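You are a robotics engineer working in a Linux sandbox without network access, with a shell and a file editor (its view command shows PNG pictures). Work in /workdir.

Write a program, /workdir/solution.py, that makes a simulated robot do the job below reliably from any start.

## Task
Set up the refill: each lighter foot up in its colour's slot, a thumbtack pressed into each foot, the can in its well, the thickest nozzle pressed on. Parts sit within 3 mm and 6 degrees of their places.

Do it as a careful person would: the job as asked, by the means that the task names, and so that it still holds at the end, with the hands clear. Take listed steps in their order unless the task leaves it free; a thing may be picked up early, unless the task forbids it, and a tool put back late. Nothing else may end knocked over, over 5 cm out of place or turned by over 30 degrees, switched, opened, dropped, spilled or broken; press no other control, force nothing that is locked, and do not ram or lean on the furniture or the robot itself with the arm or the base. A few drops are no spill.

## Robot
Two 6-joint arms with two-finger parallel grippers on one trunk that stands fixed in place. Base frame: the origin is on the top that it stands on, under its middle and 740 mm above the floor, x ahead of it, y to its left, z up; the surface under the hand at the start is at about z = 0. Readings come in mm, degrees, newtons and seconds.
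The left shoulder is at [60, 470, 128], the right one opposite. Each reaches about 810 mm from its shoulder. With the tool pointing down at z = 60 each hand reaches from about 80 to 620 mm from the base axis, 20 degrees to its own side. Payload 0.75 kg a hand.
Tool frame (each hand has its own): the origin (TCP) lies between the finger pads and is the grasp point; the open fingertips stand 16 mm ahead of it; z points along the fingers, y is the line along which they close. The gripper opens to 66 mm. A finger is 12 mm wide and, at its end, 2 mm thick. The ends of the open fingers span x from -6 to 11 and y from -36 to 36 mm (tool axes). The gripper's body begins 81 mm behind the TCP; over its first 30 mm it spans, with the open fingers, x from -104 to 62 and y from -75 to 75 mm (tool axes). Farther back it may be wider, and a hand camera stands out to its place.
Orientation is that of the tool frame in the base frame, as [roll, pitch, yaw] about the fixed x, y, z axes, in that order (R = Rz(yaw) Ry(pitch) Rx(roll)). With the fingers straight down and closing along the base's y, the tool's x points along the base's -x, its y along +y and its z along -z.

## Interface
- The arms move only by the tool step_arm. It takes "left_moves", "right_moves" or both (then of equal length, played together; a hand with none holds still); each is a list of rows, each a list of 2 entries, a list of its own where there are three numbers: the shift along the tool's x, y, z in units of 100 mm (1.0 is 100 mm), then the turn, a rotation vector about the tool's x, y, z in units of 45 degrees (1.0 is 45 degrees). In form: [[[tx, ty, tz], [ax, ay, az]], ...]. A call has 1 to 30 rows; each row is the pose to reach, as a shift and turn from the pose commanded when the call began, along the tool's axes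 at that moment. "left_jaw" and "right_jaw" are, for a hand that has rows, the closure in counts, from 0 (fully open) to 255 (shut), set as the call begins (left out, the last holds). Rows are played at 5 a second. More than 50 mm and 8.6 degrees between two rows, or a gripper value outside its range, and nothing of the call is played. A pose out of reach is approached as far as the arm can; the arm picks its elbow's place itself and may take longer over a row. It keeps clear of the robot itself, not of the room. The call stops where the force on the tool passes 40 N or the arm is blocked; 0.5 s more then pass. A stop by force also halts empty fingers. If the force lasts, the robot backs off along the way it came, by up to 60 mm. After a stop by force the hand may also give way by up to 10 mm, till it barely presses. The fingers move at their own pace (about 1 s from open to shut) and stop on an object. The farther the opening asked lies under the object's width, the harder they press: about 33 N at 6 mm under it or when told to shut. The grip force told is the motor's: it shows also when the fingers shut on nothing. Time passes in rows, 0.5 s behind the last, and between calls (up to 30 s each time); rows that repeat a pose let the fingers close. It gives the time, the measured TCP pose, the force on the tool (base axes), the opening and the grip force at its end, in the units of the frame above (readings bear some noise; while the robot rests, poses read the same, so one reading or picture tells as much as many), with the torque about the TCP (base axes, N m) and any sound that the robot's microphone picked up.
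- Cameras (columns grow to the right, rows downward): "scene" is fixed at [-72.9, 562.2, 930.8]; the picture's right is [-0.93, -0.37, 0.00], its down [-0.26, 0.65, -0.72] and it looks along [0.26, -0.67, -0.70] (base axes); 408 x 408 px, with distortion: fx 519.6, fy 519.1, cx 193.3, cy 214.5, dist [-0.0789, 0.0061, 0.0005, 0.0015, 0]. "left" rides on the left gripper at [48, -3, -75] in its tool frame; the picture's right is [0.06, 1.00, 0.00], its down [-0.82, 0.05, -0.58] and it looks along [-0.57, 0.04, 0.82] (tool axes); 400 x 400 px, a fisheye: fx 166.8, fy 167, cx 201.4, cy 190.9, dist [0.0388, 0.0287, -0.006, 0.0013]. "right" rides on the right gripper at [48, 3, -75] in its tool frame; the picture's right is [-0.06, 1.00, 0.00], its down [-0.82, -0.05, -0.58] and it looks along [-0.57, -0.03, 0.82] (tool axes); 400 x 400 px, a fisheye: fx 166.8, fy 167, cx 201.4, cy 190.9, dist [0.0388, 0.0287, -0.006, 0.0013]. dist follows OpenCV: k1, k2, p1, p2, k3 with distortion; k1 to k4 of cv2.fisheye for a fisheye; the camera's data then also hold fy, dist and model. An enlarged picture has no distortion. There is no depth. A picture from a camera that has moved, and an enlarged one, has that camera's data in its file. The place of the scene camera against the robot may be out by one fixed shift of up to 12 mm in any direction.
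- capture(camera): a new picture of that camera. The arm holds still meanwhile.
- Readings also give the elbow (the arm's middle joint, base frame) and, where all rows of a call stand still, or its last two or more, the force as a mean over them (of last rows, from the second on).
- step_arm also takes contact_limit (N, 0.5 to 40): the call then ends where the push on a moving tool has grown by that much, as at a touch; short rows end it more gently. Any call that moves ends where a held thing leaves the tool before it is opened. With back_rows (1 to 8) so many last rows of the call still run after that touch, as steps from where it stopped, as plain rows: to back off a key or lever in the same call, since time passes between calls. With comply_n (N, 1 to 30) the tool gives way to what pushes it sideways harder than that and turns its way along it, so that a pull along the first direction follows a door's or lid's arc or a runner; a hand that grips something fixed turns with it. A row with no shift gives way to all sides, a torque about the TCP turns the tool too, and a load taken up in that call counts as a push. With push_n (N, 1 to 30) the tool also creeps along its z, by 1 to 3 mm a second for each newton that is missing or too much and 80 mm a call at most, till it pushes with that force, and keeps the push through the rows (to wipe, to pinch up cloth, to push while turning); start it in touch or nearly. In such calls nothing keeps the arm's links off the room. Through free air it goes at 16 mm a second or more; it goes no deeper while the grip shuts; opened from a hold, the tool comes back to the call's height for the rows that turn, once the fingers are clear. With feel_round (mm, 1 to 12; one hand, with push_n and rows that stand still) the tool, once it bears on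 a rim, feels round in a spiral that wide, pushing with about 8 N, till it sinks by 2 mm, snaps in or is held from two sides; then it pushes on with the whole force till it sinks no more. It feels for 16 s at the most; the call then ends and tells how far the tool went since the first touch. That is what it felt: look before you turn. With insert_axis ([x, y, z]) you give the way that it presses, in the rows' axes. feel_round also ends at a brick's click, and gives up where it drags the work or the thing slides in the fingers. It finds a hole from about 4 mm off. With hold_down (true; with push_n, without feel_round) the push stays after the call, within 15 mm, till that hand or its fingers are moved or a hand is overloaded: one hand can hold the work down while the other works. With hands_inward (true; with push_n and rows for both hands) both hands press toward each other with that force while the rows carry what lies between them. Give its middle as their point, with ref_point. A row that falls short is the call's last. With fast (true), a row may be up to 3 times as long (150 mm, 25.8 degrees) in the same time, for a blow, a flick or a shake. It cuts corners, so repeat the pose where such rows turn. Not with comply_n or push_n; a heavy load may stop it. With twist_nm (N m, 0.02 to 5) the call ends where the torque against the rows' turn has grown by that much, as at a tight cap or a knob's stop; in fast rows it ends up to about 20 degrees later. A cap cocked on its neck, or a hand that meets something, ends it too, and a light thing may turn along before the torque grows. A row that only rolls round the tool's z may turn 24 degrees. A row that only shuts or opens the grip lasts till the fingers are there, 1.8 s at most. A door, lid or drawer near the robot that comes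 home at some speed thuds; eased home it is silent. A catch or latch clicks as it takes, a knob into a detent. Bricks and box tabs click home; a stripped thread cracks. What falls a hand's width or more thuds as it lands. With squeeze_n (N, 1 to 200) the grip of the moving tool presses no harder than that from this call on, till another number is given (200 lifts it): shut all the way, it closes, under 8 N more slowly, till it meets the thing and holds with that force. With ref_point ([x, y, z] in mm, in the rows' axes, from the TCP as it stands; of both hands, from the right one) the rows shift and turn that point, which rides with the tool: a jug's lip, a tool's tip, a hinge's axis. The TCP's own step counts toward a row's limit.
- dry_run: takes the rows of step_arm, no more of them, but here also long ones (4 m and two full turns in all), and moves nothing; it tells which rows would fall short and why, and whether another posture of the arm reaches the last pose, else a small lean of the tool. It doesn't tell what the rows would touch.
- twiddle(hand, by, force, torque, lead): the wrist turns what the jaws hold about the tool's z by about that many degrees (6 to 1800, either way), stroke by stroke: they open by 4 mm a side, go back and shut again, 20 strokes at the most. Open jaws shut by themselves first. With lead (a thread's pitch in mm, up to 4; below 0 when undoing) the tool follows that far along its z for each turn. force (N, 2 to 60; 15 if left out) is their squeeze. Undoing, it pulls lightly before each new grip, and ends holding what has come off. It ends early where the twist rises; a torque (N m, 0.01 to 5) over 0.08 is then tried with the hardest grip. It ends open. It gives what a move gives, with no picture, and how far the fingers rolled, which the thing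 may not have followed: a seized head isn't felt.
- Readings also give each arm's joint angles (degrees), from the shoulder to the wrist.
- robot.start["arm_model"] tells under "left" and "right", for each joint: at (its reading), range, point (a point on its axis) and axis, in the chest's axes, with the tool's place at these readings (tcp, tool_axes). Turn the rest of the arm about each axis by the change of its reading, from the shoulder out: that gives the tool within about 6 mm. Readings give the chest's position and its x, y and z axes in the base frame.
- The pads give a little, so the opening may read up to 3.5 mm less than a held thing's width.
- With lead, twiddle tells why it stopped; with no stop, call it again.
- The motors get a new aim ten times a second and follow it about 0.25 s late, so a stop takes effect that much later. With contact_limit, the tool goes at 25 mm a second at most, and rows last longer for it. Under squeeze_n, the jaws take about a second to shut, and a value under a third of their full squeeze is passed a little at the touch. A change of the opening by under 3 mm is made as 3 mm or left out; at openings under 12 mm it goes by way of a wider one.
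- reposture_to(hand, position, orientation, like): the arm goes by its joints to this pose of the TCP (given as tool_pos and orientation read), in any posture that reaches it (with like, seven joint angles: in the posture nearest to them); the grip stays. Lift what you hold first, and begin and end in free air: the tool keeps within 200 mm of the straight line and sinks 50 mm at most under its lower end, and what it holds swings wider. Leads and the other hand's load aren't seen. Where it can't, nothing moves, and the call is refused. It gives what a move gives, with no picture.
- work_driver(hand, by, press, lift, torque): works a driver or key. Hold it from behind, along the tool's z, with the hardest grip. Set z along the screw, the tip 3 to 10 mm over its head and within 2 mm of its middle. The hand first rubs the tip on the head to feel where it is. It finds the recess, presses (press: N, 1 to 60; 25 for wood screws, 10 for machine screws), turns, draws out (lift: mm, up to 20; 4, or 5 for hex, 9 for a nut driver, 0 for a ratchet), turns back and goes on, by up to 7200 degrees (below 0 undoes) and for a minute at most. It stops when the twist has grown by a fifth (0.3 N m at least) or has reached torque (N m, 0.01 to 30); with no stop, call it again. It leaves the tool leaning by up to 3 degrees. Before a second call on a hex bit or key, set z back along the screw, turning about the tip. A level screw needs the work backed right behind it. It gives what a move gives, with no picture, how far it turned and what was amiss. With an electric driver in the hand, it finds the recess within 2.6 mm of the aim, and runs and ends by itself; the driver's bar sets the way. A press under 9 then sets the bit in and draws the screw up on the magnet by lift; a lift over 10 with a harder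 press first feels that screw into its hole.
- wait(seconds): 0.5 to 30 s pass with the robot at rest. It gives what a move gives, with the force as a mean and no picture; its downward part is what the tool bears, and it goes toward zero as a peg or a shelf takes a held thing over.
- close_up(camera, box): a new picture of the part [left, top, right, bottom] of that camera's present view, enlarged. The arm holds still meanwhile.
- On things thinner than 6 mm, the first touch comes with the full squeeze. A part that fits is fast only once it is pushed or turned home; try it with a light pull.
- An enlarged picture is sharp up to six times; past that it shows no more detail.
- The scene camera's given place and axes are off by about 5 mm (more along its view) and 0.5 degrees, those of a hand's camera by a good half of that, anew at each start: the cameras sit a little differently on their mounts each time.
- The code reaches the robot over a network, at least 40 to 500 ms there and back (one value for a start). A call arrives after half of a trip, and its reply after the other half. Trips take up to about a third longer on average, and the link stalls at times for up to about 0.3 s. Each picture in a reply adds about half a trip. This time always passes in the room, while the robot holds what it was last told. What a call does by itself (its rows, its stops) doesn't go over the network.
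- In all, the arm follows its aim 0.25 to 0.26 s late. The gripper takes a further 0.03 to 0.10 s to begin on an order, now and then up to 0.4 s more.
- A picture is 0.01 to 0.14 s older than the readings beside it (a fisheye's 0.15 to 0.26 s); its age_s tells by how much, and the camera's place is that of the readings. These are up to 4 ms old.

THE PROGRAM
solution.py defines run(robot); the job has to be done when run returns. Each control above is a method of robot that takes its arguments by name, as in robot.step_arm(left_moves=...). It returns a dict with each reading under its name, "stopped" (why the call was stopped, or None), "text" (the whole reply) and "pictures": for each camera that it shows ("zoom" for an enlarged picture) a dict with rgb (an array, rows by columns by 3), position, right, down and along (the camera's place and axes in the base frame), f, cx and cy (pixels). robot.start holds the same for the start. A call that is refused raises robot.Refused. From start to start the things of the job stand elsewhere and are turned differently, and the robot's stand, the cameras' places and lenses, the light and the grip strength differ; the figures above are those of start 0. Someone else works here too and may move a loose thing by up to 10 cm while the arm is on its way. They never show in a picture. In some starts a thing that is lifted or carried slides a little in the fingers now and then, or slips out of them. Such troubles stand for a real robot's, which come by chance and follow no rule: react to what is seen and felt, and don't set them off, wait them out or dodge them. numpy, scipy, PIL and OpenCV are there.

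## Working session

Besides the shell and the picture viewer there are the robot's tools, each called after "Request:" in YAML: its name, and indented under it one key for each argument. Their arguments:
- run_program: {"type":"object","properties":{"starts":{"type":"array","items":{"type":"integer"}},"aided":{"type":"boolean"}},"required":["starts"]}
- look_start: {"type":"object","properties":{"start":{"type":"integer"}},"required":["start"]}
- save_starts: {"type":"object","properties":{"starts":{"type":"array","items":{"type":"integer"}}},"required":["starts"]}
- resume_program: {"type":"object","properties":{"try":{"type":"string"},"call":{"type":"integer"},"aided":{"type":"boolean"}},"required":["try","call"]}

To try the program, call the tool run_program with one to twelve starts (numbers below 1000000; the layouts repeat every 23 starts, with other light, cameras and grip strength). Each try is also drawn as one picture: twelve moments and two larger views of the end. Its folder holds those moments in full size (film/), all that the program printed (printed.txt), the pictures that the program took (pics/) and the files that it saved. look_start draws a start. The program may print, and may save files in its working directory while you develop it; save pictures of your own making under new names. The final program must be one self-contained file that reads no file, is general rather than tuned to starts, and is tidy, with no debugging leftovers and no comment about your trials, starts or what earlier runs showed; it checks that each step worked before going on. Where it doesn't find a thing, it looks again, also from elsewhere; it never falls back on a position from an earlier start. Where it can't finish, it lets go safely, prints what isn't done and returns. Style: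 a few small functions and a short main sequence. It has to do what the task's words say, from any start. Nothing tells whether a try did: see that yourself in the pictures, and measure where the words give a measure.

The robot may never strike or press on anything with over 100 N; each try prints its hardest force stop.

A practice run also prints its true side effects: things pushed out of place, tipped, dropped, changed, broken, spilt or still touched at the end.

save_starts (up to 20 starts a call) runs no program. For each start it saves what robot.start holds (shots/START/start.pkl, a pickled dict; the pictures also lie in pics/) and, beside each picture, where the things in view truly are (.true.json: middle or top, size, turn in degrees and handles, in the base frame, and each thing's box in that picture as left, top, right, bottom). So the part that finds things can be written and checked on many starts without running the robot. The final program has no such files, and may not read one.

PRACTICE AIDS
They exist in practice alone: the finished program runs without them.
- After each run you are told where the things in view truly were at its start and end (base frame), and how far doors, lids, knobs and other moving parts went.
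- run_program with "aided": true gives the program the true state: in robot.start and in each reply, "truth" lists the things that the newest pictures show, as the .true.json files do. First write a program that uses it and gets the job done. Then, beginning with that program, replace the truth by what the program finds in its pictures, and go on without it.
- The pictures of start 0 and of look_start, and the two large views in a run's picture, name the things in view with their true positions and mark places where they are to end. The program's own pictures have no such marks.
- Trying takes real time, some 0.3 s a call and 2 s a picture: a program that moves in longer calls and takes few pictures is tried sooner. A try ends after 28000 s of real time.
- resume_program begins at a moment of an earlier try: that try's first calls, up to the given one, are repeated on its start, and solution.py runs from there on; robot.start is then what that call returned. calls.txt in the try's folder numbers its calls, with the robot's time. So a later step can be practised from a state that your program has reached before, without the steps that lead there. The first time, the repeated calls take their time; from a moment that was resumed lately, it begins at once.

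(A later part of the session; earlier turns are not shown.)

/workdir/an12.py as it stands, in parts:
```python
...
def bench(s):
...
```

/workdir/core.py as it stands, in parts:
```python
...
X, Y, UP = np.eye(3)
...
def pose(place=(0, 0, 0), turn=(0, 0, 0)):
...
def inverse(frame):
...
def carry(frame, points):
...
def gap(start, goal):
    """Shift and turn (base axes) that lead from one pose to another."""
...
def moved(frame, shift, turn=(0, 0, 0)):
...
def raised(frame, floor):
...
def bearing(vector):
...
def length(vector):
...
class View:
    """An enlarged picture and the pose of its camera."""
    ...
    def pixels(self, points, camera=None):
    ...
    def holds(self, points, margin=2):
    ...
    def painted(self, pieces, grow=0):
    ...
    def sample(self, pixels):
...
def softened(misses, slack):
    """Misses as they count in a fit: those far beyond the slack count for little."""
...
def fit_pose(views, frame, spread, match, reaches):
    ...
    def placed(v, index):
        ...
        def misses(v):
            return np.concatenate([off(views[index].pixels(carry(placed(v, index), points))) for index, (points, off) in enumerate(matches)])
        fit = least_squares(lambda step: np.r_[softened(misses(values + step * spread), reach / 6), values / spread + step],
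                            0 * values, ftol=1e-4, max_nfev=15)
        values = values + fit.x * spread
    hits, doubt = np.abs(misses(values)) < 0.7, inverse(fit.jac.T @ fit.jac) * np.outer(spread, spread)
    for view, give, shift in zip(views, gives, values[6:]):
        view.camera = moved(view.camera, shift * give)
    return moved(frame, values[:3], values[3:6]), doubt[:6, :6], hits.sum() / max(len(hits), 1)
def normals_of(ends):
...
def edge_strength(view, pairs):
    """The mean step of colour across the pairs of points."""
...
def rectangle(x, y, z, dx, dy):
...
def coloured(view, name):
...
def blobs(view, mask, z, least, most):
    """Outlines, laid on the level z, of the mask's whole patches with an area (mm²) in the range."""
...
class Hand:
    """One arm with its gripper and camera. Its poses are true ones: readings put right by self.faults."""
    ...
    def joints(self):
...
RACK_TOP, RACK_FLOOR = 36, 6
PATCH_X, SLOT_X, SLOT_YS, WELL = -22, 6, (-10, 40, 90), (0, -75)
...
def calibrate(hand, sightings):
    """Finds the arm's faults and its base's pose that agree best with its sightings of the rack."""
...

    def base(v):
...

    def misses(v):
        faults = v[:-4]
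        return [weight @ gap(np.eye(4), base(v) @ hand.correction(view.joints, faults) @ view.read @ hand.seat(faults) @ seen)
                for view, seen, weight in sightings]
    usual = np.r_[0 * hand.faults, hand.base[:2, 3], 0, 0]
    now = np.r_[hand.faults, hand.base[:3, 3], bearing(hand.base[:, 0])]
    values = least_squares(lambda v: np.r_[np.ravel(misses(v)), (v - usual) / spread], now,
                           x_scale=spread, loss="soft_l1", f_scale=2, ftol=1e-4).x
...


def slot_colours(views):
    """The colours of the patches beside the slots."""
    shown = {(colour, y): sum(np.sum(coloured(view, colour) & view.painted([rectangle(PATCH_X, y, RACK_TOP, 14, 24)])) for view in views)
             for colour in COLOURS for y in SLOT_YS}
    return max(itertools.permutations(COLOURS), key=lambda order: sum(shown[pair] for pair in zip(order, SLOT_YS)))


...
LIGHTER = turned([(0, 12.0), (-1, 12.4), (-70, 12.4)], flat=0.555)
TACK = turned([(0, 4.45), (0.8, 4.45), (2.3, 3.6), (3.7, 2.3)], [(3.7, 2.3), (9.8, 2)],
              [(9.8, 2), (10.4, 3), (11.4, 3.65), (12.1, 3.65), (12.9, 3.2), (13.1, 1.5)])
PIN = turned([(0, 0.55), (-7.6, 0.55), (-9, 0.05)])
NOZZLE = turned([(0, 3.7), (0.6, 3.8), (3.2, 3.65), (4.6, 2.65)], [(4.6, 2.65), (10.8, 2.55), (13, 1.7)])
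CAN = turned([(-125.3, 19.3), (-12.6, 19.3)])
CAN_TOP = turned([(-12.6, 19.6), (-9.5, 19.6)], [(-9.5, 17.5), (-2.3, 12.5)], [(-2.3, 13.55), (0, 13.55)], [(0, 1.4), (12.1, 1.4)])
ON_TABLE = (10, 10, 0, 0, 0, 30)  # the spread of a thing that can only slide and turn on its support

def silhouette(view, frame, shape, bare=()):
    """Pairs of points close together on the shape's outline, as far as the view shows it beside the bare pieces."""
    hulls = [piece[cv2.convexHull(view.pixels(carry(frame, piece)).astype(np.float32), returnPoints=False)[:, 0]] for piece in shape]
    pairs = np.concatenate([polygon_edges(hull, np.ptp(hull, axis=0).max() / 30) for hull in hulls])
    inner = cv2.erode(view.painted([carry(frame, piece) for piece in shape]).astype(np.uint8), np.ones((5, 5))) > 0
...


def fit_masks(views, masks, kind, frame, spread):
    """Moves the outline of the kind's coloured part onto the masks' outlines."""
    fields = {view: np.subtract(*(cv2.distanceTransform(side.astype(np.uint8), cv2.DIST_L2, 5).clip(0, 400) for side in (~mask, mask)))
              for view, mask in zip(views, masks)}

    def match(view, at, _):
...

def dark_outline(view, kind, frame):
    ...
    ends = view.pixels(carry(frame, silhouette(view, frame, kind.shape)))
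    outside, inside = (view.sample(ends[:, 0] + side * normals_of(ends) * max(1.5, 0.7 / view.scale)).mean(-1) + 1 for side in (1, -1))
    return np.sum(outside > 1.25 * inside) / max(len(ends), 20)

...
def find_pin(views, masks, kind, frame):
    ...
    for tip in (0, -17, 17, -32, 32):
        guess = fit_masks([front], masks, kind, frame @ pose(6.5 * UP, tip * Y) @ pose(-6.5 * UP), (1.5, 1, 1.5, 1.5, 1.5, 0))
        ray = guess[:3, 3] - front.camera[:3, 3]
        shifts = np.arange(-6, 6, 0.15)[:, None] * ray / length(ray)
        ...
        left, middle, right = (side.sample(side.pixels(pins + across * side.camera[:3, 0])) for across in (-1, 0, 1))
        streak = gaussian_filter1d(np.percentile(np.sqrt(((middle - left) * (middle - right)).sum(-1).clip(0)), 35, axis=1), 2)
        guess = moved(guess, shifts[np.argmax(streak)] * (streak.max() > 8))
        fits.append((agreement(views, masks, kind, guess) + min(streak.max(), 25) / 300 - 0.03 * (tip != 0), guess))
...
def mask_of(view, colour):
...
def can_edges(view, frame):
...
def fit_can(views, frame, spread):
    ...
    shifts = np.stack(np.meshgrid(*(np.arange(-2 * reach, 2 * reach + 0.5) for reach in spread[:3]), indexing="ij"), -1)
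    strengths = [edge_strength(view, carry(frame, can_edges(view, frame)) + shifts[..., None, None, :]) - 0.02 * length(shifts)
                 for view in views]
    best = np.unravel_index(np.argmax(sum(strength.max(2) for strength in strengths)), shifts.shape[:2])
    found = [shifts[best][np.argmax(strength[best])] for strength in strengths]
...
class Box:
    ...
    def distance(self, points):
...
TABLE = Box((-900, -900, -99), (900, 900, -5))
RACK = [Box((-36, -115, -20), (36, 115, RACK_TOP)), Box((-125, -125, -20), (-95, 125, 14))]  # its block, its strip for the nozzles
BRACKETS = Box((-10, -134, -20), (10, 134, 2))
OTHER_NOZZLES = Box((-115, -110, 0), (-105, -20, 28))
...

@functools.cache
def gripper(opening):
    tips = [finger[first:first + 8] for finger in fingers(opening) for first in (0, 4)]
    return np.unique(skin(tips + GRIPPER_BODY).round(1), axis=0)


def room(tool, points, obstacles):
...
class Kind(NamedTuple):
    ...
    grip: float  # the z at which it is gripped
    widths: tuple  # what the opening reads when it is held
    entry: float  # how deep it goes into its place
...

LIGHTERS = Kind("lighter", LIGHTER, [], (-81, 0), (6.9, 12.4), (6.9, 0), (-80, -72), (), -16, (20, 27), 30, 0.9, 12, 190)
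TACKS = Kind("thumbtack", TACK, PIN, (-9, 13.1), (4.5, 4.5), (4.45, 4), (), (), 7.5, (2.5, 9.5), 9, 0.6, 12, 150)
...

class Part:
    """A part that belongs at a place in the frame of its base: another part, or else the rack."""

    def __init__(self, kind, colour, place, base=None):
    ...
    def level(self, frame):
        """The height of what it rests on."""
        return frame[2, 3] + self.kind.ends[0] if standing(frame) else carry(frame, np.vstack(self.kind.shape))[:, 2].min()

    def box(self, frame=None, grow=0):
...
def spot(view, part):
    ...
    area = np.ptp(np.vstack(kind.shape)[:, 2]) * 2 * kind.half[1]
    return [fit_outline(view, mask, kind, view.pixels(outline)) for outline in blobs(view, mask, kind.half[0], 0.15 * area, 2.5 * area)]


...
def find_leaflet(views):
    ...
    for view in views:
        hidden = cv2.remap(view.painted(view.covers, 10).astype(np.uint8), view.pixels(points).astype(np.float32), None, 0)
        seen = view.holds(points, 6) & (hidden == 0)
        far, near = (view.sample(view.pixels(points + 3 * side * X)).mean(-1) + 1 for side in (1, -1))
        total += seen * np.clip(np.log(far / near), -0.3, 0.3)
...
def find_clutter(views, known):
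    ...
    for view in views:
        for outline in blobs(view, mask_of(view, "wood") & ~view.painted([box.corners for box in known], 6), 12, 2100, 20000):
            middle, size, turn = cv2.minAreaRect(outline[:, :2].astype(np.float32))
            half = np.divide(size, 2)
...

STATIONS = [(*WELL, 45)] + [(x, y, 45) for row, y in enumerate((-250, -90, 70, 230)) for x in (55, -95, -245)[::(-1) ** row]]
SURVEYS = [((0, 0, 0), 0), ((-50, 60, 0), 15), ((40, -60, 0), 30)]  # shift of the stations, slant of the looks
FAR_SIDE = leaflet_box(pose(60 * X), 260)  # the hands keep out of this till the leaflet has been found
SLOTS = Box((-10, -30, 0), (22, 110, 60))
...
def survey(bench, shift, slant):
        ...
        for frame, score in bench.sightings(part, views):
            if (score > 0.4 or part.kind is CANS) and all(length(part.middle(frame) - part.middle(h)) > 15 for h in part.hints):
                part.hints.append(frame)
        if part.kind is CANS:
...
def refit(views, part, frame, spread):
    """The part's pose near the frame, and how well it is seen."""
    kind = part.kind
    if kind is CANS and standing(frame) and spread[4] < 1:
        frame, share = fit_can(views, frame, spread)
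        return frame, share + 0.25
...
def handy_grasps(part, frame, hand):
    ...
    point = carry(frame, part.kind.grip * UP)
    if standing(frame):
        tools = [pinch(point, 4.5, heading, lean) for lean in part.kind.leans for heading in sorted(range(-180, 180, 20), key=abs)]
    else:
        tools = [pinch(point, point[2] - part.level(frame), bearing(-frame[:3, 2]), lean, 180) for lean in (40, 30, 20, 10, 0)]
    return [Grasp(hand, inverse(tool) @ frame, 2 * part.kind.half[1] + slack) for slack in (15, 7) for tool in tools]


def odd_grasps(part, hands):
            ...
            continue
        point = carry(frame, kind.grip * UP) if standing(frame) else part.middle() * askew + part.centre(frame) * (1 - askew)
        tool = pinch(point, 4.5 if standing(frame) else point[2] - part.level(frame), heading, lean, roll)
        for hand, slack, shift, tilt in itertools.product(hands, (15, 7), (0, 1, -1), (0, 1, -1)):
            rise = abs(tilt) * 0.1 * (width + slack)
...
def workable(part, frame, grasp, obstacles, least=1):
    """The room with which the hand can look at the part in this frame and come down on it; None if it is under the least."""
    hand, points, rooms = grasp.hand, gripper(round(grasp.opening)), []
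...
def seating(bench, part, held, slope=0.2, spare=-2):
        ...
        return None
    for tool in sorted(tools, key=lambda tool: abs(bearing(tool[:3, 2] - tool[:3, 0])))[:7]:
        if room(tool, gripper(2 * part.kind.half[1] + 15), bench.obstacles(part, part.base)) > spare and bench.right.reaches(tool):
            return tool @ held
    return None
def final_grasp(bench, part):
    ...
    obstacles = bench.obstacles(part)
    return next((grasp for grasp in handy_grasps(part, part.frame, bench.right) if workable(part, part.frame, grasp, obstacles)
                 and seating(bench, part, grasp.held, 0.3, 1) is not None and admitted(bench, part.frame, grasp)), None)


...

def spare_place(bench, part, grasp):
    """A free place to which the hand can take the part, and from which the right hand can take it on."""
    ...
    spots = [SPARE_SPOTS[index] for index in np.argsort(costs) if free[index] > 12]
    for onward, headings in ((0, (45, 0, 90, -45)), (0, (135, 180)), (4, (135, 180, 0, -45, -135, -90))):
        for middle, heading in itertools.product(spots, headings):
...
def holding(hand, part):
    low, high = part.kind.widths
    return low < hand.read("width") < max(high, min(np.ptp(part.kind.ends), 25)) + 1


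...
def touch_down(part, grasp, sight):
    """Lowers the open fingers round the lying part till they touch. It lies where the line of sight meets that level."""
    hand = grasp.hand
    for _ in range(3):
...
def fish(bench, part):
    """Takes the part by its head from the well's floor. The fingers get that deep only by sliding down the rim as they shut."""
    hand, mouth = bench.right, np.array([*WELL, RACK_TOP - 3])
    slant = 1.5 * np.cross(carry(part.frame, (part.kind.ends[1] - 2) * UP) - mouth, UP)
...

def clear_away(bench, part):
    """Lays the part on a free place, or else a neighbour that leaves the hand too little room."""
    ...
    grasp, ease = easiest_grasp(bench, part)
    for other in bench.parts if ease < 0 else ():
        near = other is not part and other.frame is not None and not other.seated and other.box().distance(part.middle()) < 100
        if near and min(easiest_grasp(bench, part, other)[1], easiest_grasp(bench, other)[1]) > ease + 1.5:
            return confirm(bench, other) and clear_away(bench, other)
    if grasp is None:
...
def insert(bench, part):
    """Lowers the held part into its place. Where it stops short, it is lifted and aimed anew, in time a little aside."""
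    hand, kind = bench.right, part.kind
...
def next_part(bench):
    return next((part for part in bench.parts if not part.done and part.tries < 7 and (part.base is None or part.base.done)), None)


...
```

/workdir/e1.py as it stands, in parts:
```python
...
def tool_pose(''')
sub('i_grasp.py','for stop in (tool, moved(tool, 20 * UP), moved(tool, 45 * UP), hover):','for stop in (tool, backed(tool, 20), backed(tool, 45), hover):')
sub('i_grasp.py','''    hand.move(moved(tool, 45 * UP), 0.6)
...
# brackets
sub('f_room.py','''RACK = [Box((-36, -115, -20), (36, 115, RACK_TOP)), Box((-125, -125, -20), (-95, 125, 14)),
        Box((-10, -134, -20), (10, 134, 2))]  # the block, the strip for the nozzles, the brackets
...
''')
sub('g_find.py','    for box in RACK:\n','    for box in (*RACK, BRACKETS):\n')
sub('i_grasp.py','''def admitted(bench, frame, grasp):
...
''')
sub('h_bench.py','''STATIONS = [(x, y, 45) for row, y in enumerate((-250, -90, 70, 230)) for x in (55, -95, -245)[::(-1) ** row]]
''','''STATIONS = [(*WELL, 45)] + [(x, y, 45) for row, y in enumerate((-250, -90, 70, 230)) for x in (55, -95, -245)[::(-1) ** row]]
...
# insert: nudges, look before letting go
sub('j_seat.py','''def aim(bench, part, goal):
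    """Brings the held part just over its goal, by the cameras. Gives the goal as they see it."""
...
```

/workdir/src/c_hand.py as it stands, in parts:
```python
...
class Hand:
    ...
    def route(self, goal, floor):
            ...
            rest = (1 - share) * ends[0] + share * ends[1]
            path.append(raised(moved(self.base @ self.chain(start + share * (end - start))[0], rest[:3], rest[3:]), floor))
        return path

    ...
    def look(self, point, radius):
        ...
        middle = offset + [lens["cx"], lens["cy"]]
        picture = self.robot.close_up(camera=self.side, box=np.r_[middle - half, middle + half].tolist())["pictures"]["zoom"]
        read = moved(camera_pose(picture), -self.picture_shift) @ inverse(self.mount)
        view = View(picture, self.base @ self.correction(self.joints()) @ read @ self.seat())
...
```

```bash
cd /workdir && cp core.py tmp/core_before_tidy.py && python - <<'E'
from ed import *
sub('b_view.py','''            return np.concatenate([off(views[index].pixels(carry(placed(v, index), points))) for index, (points, off) in enumerate(matches)])
        fit = least_squares(lambda step: np.r_[softened(misses(values + step * spread), reach / 6), values / spread + step],
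                            0 * values, ftol=1e-4, max_nfev=15)
''','''            return np.concatenate([off(views[index].pixels(carry(placed(v, index), points)))
                                   for index, (points, off) in enumerate(matches)])

        def costs(step):
            return np.r_[softened(misses(values + step * spread), reach / 6), values / spread + step]
        fit = least_squares(costs, 0 * values, ftol=1e-4, max_nfev=15)
''')
sub('c_hand.py','''            path.append(raised(moved(self.base @ self.chain(start + share * (end - start))[0], rest[:3], rest[3:]), floor))
''','''            tool = self.base @ self.chain(start + share * (end - start))[0]
            path.append(raised(moved(tool, rest[:3], rest[3:]), floor))
''')
sub('c_hand.py','''        picture = self.robot.close_up(camera=self.side, box=np.r_[middle - half, middle + half].tolist())["pictures"]["zoom"]
''','''        box = np.r_[middle - half, middle + half].tolist()
        picture = self.robot.close_up(camera=self.side, box=box)["pictures"]["zoom"]
''')
sub('d_rack.py','''        faults = v[:-4]
        return [weight @ gap(np.eye(4), base(v) @ hand.correction(view.joints, faults) @ view.read @ hand.seat(faults) @ seen)
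                for view, seen, weight in sightings]
''','''        for view, seen, weight in sightings:
            camera = base(v) @ hand.correction(view.joints, v[:-4]) @ view.read @ hand.seat(v[:-4])
            yield from weight @ gap(np.eye(4), camera @ seen)
''')
sub('d_rack.py','np.r_[np.ravel(misses(v)), (v - usual) / spread]','np.r_[list(misses(v)), (v - usual) / spread]')
sub('d_rack.py','''    shown = {(colour, y): sum(np.sum(coloured(view, colour) & view.painted([rectangle(PATCH_X, y, RACK_TOP, 14, 24)])) for view in views)
             for colour in COLOURS for y in SLOT_YS}
    return max(itertools.permutations(COLOURS), key=lambda order: sum(shown[pair] for pair in zip(order, SLOT_YS)))
''','''    @functools.cache
    def shown(colour, y):
        patch = rectangle(PATCH_X, y, RACK_TOP, 14, 24)
        return sum(np.sum(coloured(view, colour) & view.painted([patch])) for view in views)
    return max(itertools.permutations(COLOURS), key=lambda order: sum(map(shown, order, SLOT_YS)))
''')
sub('e_shape.py','''[(-2.3, 13.55), (0, 13.55)], [(0, 1.4), (12.1, 1.4)])''','''[(-2.3, 13.55), (0, 13.55)],
                 [(0, 1.4), (12.1, 1.4)])''')
sub('e_shape.py','''    hulls = [piece[cv2.convexHull(view.pixels(carry(frame, piece)).astype(np.float32), returnPoints=False)[:, 0]] for piece in shape]
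''','''    def hull_of(piece):
        return piece[cv2.convexHull(view.pixels(carry(frame, piece)).astype(np.float32), returnPoints=False)[:, 0]]
''')
sub('e_shape.py','for hull in hulls])','for hull in map(hull_of, shape)])')
sub('e_shape.py','''def fit_masks(views''','''def outline_distances(mask):
    """How far each pixel lies outside the mask's outline; below zero inside."""
    outside, inside = (cv2.distanceTransform(side.astype(np.uint8), cv2.DIST_L2, 5) for side in (~mask, mask))
    return outside.clip(0, 400) - inside.clip(0, 400)


def fit_masks(views''')
sub('e_shape.py','''    fields = {view: np.subtract(*(cv2.distanceTransform(side.astype(np.uint8), cv2.DIST_L2, 5).clip(0, 400) for side in (~mask, mask)))
              for view, mask in zip(views, masks)}
''','''    fields = dict(zip(views, map(outline_distances, masks)))
''')
sub('e_shape.py','''    outside, inside = (view.sample(ends[:, 0] + side * normals_of(ends) * max(1.5, 0.7 / view.scale)).mean(-1) + 1 for side in (1, -1))
''','''    across = normals_of(ends) * max(1.5, 0.7 / view.scale)
    outside, inside = (view.sample(ends[:, 0] + side * across).mean(-1) + 1 for side in (1, -1))
''')
sub('e_shape.py','''        guess = fit_masks([front], masks, kind, frame @ pose(6.5 * UP, tip * Y) @ pose(-6.5 * UP), (1.5, 1, 1.5, 1.5, 1.5, 0))
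''','''        tipped = frame @ pose(6.5 * UP, tip * Y) @ pose(-6.5 * UP)
        guess = fit_masks([front], masks, kind, tipped, (1.5, 1, 1.5, 1.5, 1.5, 0))
''')
sub('e_shape.py','''        streak = gaussian_filter1d(np.percentile(np.sqrt(((middle - left) * (middle - right)).sum(-1).clip(0)), 35, axis=1), 2)
''','''        contrast = np.sqrt(((middle - left) * (middle - right)).sum(-1).clip(0))
        streak = gaussian_filter1d(np.percentile(contrast, 35, axis=1), 2)
''')
sub('e_shape.py','''    strengths = [edge_strength(view, carry(frame, can_edges(view, frame)) + shifts[..., None, None, :]) - 0.02 * length(shifts)
                 for view in views]
''','''    strengths = [edge_strength(view, carry(frame, can_edges(view, frame)) + shifts[..., None, None, :])
                 - 0.02 * length(shifts) for view in views]
''')
sub('f_room.py','''RACK = [Box((-36, -115, -20), (36, 115, RACK_TOP)), Box((-125, -125, -20), (-95, 125, 14))]  # its block, its strip for the nozzles
''','''RACK = [Box((-36, -115, -20), (36, 115, RACK_TOP)),  # the block with the slots and the well
        Box((-125, -125, -20), (-95, 125, 14))]  # the strip for the nozzles
''')
cut('g_find.py','LIGHTERS = Kind(','\n\nclass Part:','''LIGHTERS = Kind("lighter", LIGHTER, [], ends=(-81, 0), half=(6.9, 12.4), rest=(6.9, 0), metal=(-80, -72),
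                leans=(), grip=-16, widths=(20, 27), entry=30, leeway=0.9, swivel=12, near=190)
TACKS = Kind("thumbtack", TACK, PIN, ends=(-9, 13.1), half=(4.5, 4.5), rest=(4.45, 4), metal=(),
             leans=(), grip=7.5, widths=(2.5, 23.1), entry=9, leeway=0.6, swivel=12, near=150)
NOZZLES = Kind("nozzle", NOZZLE, [], ends=(0, 13), half=(3.8, 3.8), rest=(3.8, 11), metal=(),
               leans=(0, 15, 30, 42), grip=10.5, widths=(2, 14), entry=6, leeway=0.4, swivel=0.2, near=150)
CANS = Kind("can", CAN, CAN_TOP, ends=(-127.3, 12.1), half=(19.6, 19.6), rest=(19.6, 0), metal=(-5, 10),
            leans=(0, 20), grip=-26, widths=(34, 42), entry=30, leeway=0.8, swivel=12, near=260)
''')
sub('g_find.py','widths=(20, 27)','widths=(20, 28)')
sub('g_find.py','# what the opening reads when it is held','# what the opening may read when it is held')
sub('i_grasp.py','''    return low < hand.read("width") < max(high, min(np.ptp(part.kind.ends), 25)) + 1
''','''    return low < hand.read("width") < high
''')
sub('g_find.py','''        return frame[2, 3] + self.kind.ends[0] if standing(frame) else carry(frame, np.vstack(self.kind.shape))[:, 2].min()
''','''        if standing(frame):
            return frame[2, 3] + self.kind.ends[0]
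        return carry(frame, np.vstack(self.kind.shape))[:, 2].min()
''')
sub('g_find.py','''    return [fit_outline(view, mask, kind, view.pixels(outline)) for outline in blobs(view, mask, kind.half[0], 0.15 * area, 2.5 * area)]
''','''    outlines = blobs(view, mask, kind.half[0], 0.15 * area, 2.5 * area)
    return [fit_outline(view, mask, kind, view.pixels(outline)) for outline in outlines]
''')
sub('g_find.py','''        hidden = cv2.remap(view.painted(view.covers, 10).astype(np.uint8), view.pixels(points).astype(np.float32), None, 0)
        seen = view.holds(points, 6) & (hidden == 0)
''','''        hidden = view.painted(view.covers, 10).astype(np.uint8)
        seen = view.holds(points, 6) & (cv2.remap(hidden, view.pixels(points).astype(np.float32), None, 0) == 0)
''')
sub('g_find.py','''        for outline in blobs(view, mask_of(view, "wood") & ~view.painted([box.corners for box in known], 6), 12, 2100, 20000):
''','''        mask = mask_of(view, "wood") & ~view.painted([box.corners for box in known], 6)
        for outline in blobs(view, mask, 12, 2100, 20000):
''')
sub('h_bench.py','''STATIONS = [(*WELL, 45)] + [(x, y, 45) for row, y in enumerate((-250, -90, 70, 230)) for x in (55, -95, -245)[::(-1) ** row]]
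''','''STATIONS = [(*WELL, 45)] + [(x, y, 45) for row, y in enumerate((-250, -90, 70, 230))
                            for x in (55, -95, -245)[::(-1) ** row]]
''')
sub('h_bench.py','''            if (score > 0.4 or part.kind is CANS) and all(length(part.middle(frame) - part.middle(h)) > 15 for h in part.hints):
''','''            new = all(length(part.middle(frame) - part.middle(hint)) > 15 for hint in part.hints)
            if new and (score > 0.4 or part.kind is CANS):
''')
sub('h_bench.py','''    kind = part.kind
    view = bench.look(part.middle(frame), kind.near + 20, 30 + np.ptp(kind.ends) / 2, 35 * (kind is CANS and standing(frame)))
''','''    slant = 35 if part.kind is CANS and standing(frame) else 0
    view = bench.look(part.middle(frame), part.kind.near + 20, 30 + np.ptp(part.kind.ends) / 2, slant)
''')
sub('i_grasp.py','''        tools = [pinch(point, 4.5, heading, lean) for lean in part.kind.leans for heading in sorted(range(-180, 180, 20), key=abs)]
    else:
        tools = [pinch(point, point[2] - part.level(frame), bearing(-frame[:3, 2]), lean, 180) for lean in (40, 30, 20, 10, 0)]
''','''        headings = sorted(range(-180, 180, 20), key=abs)
        tools = [pinch(point, 4.5, heading, lean) for lean in part.kind.leans for heading in headings]
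    else:
        depth = point[2] - part.level(frame)
        tools = [pinch(point, depth, bearing(-frame[:3, 2]), lean, 180) for lean in (40, 30, 20, 10, 0)]
''')
sub('i_grasp.py','''        point = carry(frame, kind.grip * UP) if standing(frame) else part.middle() * askew + part.centre(frame) * (1 - askew)
        tool = pinch(point, 4.5 if standing(frame) else point[2] - part.level(frame), heading, lean, roll)
''','''        if standing(frame):
            point, depth = carry(frame, kind.grip * UP), 4.5
        else:
            point = part.middle() * askew + part.centre(frame) * (1 - askew)
            depth = point[2] - part.level(frame)
        tool = pinch(point, depth, heading, lean, roll)
''')
sub('i_grasp.py','''"""The room with which the hand can look at the part in this frame and come down on it; None if it is under the least."""''',
'''"""The room that the hand has to look at the part in this frame and come down on it; None if that is too little."""''')
sub('i_grasp.py','''    for tool in sorted(tools, key=lambda tool: abs(bearing(tool[:3, 2] - tool[:3, 0])))[:7]:
        if room(tool, gripper(2 * part.kind.half[1] + 15), bench.obstacles(part, part.base)) > spare and bench.right.reaches(tool):
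''','''    points, obstacles = gripper(2 * part.kind.half[1] + 15), bench.obstacles(part, part.base)
    for tool in sorted(tools, key=lambda tool: abs(bearing(tool[:3, 2] - tool[:3, 0])))[:7]:
        if room(tool, points, obstacles) > spare and bench.right.reaches(tool):
''')
sub('i_grasp.py','''    return next((grasp for grasp in handy_grasps(part, part.frame, bench.right) if workable(part, part.frame, grasp, obstacles)
                 and seating(bench, part, grasp.held, 0.3, 1) is not None and admitted(bench, part.frame, grasp)), None)
''','''    for grasp in handy_grasps(part, part.frame, bench.right):
        if (workable(part, part.frame, grasp, obstacles) and seating(bench, part, grasp.held, 0.3, 1) is not None
                and admitted(bench, part.frame, grasp)):
            return grasp
    return None
''')
cut('i_grasp.py','def spare_place(','    for onward, headings','''def spare_spots(bench, part, obstacles):
    """Free spots on the table, the best first: for the can far from the work, for the others near by."""
    free = np.min([box.distance(SPARE_SPOTS + 5 * UP) for box in obstacles if box is not TABLE], 0)
    if part.kind is CANS and standing(part.frame):
        costs = -np.minimum(free, 3 * WORK_ZONE.distance(SPARE_SPOTS))
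    else:
        away = length(SPARE_SPOTS - part.middle())
        costs = np.maximum(away, 200 - 2 * away) - 20 * np.minimum(free - np.ptp(part.kind.ends) / 2 - 30, 0)
        costs += 200 * (length(SPARE_SPOTS - carry(bench.right.base, SHOULDER)) < 240)
        costs += 200 * (SPARE_SPOTS[:, 0] < -230) + 2 * np.maximum(0, -150 - SPARE_SPOTS[:, 1])  # toward the edges
        costs += sum(300 * (length(SPARE_SPOTS - spot) < 45) for spot in part.laid_at)
    return [SPARE_SPOTS[index] for index in np.argsort(costs) if free[index] > 12]


def spare_place(bench, part, grasp):
    """A free place to which the hand can take the part, and from which the right hand can take it on."""
    obstacles = bench.obstacles(part)
    later = obstacles + [lighter.box(lighter.goal(), 14) for lighter in bench.lighters]
    spots = spare_spots(bench, part, later)
''')
sub('i_grasp.py','''"""Lowers the open fingers round the lying part till they touch. It lies where the line of sight meets that level."""''',
'''"""Lowers the open fingers round the lying part till they touch.
    The part lies where the line of sight meets that level."""''')
sub('i_grasp.py','''"""Takes the part by its head from the well's floor. The fingers get that deep only by sliding down the rim as they shut."""''',
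'''"""Takes the part by its head from the well's floor.
    The fingers get that deep only by sliding down the rim as they shut."""''')
sub('i_grasp.py','''    for other in bench.parts if ease < 0 else ():
        near = other is not part and other.frame is not None and not other.seated and other.box().distance(part.middle()) < 100
        if near and min(easiest_grasp(bench, part, other)[1], easiest_grasp(bench, other)[1]) > ease + 1.5:
''','''    for other in neighbours(bench, part) if ease < 0 else ():
        if min(easiest_grasp(bench, part, other)[1], easiest_grasp(bench, other)[1]) > ease + 1.5:
''')
sub('i_grasp.py','''def clear_away(''','''def neighbours(bench, part):
    loose = [other for other in bench.parts if other is not part and other.frame is not None and not other.seated]
    return [other for other in loose if other.box().distance(part.middle()) < 100]


def clear_away(''')
sub('j_seat.py','''"""Lowers the held part into its place. Where it stops short, it is lifted and aimed anew, in time a little aside."""''',
'''"""Lowers the held part into its place. Where it stops short, it is lifted and aimed anew, later a little aside."""''')
sub('k_main.py','''    return next((part for part in bench.parts if not part.done and part.tries < 7 and (part.base is None or part.base.done)), None)
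''','''    ready = (part for part in bench.parts if part.base is None or part.base.done)
    return next((part for part in ready if not part.done and part.tries < 7), None)
''')
s=open('src/a_base.py').read()
open('src/a_base.py','w').write('''"""Sets up the lighter refill: lighters, thumbtacks, gas can and nozzle.

Both arms first calibrate themselves by looking at the rack. The hand cameras then find the loose parts. The right
hand carries each part to its place, while the left hand's camera watches from the side. Every part is pushed home and
looked at again before the next one is fetched. Lengths are in mm, angles in degrees, forces in N.
"""
'''+s)
E
./build.sh ex/full.py; awk 'length>120{print FILENAME":"FNR": "$0}' src/[a-y]_*.py | cut -c5-
cat > lint.py <<'E'
import ast,re,sys
s=open('core.py').read();t=ast.parse(s)
names=[n.id for n in ast.walk(t) if isinstance(n,ast.Name) and isinstance(n.ctx,ast.Load)]+[n.attr for n in ast.walk(t) if isinstance(n,ast.Attribute) and isinstance(n.ctx,ast.Load)]
for n in ast.walk(t):
    d=[n.name] if isinstance(n,(ast.FunctionDef,ast.ClassDef)) else [a.asname or a.name for a in n.names] if isinstance(n,(ast.Import,ast.ImportFrom)) else [n.id] if isinstance(n,ast.Name) and isinstance(n.ctx,ast.Store) else [n.attr] if isinstance(n,ast.Attribute) and isinstance(n.ctx,ast.Store) else []
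    for x in d:
        if x not in names and not x.startswith('_'): print('unused',x,n.lineno)
for f in ast.walk(t):
    if isinstance(f,ast.FunctionDef):
        used={n.id for n in ast.walk(f) if isinstance(n,ast.Name) and isinstance(n.ctx,ast.Load)}
        for x in [a.arg for a in f.args.args]+[n.id for n in ast.walk(f) if isinstance(n,ast.Name) and isinstance(n.ctx,ast.Store)]:
            if x not in used and x not in('_','self'): print('local unused',f.name,x)
        if f.end_lineno-f.lineno>24: print('long',f.name,f.end_lineno-f.lineno)
E
python lint.py; wc -l core.py
```

```text
unused run 1654
1662 core.py
```

```bash
cd /workdir && cat > an28.py <<'E'
import sys,pickle,numpy as np,importlib.util
def load(p,n):
    s=importlib.util.spec_from_file_location(n,p);m=importlib.util.module_from_spec(s);s.loader.exec_module(m);return m
A,B=load('tmp/core_before_tidy.py','a'),load('core.py','b')
def mk(M,D):
    o=[]
    for d in D: v=M.View.__new__(M.View);v.__dict__.update(d);v.covers=list(v.covers);o.append(v)
    return o
def part(M,k,c): return M.Part({x.name:x for x in (M.LIGHTERS,M.TACKS,M.NOZZLES,M.CANS)}[k],c,(0,0,0))
worst=0;n=0
for V in pickle.load(open('runs/045_start21/views.pkl','rb')):
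    R=[]
    for M in (A,B):
        vs=mk(M,V[1])
        if len(V)==8: F,s=M.refit(vs,part(M,V[2],V[3]),V[4],V[5]);R.append(np.r_[F.ravel(),s])
        elif len(V)==4: R.append(np.ravel([np.r_[F.ravel(),s] for F,s in M.spot(vs[0],part(M,V[2],V[3]))]+[np.zeros(17)]))
        else:
            for v in vs: v.covers=v.covers[:2]
            L=M.find_leaflet(vs);R.append(np.r_[L.corners.ravel(),np.ravel([b.corners for b in M.find_clutter(vs,(L,*M.RACK))])]);print(M.slot_colours(vs))
    worst=max(worst,np.abs(R[0]-R[1]).max());n+=1
print(n,worst)
S=pickle.load(open('shots/0/start.pkl','rb'));R=[]
for M in (A,B):
    h=M.Hand(type('R',(),{'start':S}),'right');rng=np.random.default_rng(0);sg=[]
    for k in range(6):
        v=M.View.__new__(M.View);v.joints=h.joints()+rng.normal(0,15,6);v.read=h.chain(v.joints)[0]
        sg.append((v,M.inverse(v.read@h.seat())@M.pose(rng.normal(0,2,3),rng.normal(0,1,3)),np.eye(6)))
    M.calibrate(h,sg);R.append(h.faults)
print(np.abs(R[0]-R[1]).max(),np.abs(R[0]).max())
E
(timeout 550 python an28.py > tmp/e.txt 2>&1 & (timeout 280 python mock.py 9 5; timeout 250 python mock.py 5 2) > tmp/m1.txt 2>&1; wait); cat tmp/e.txt tmp/m1.txt
```

```text
('purple', 'yellow', 'red')
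('purple', 'yellow', 'red')
('purple', 'yellow', 'red')
('purple', 'yellow', 'red')
106 0
0.0 2.79926115466211
1583 #1142  PRINT The refill is set up.
1583 #1142  end real 64 cpu 65
```

```bash
cd /workdir && tail -5 tmp/mock9/log.txt | cut -c1-160; tail -3 tmp/mock5/log.txt | cut -c1-160; time (timeout 570 python mock.py 9 5)
```

```text
1272 #925    push 9.0:0(-0.0,0.0) 6.8:0(-0.0,0.0) 5.1:0(-0.0,0.0) 3.6:0 2.1:0 0.6:40 lat [-0.  0.] F [ 0  0 40] w 7.5
1272 #925    entered tack red lighter 0.56
1272 #927     refit@0 thumbta [ 6. 90. 87.] tilt[-0. -0.] yaw0 0.90 moved [ 0.   0.  -0.6] dz0.0
1272 #927     = True 
1275 #930   inspect tack red lighter
1571 #1136  withdraw
1583 #1142  PRINT The refill is set up.
1583 #1142  end real 64 cpu 65
1741 #1292  PRINT The refill is set up.
1741 #1292  end real 311 cpu 306
real	5m12.058s
user	5m6.479s
sys	0m0.160s
```

```bash
cd /workdir && cp core.py solution.py && rm -rf tmp/src_046 && cp -r src tmp/src_046 && grep -n "open(\|pickle\|import \|truth\|print(" solution.py
```

```text
7:import contextlib
8:import functools
9:import itertools
10:from typing import NamedTuple
12:import cv2
13:import numpy as np
14:from scipy.ndimage import binary_fill_holes, gaussian_filter1d, map_coordinates
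15:from scipy.optimize import least_squares
16:from scipy.spatial.transform import Rotation
1634:            print(f"Trouble: {trouble}.")
1662:    print(f"Not done: the {', the '.join(undone)}." if undone else "The refill is set up.")
```

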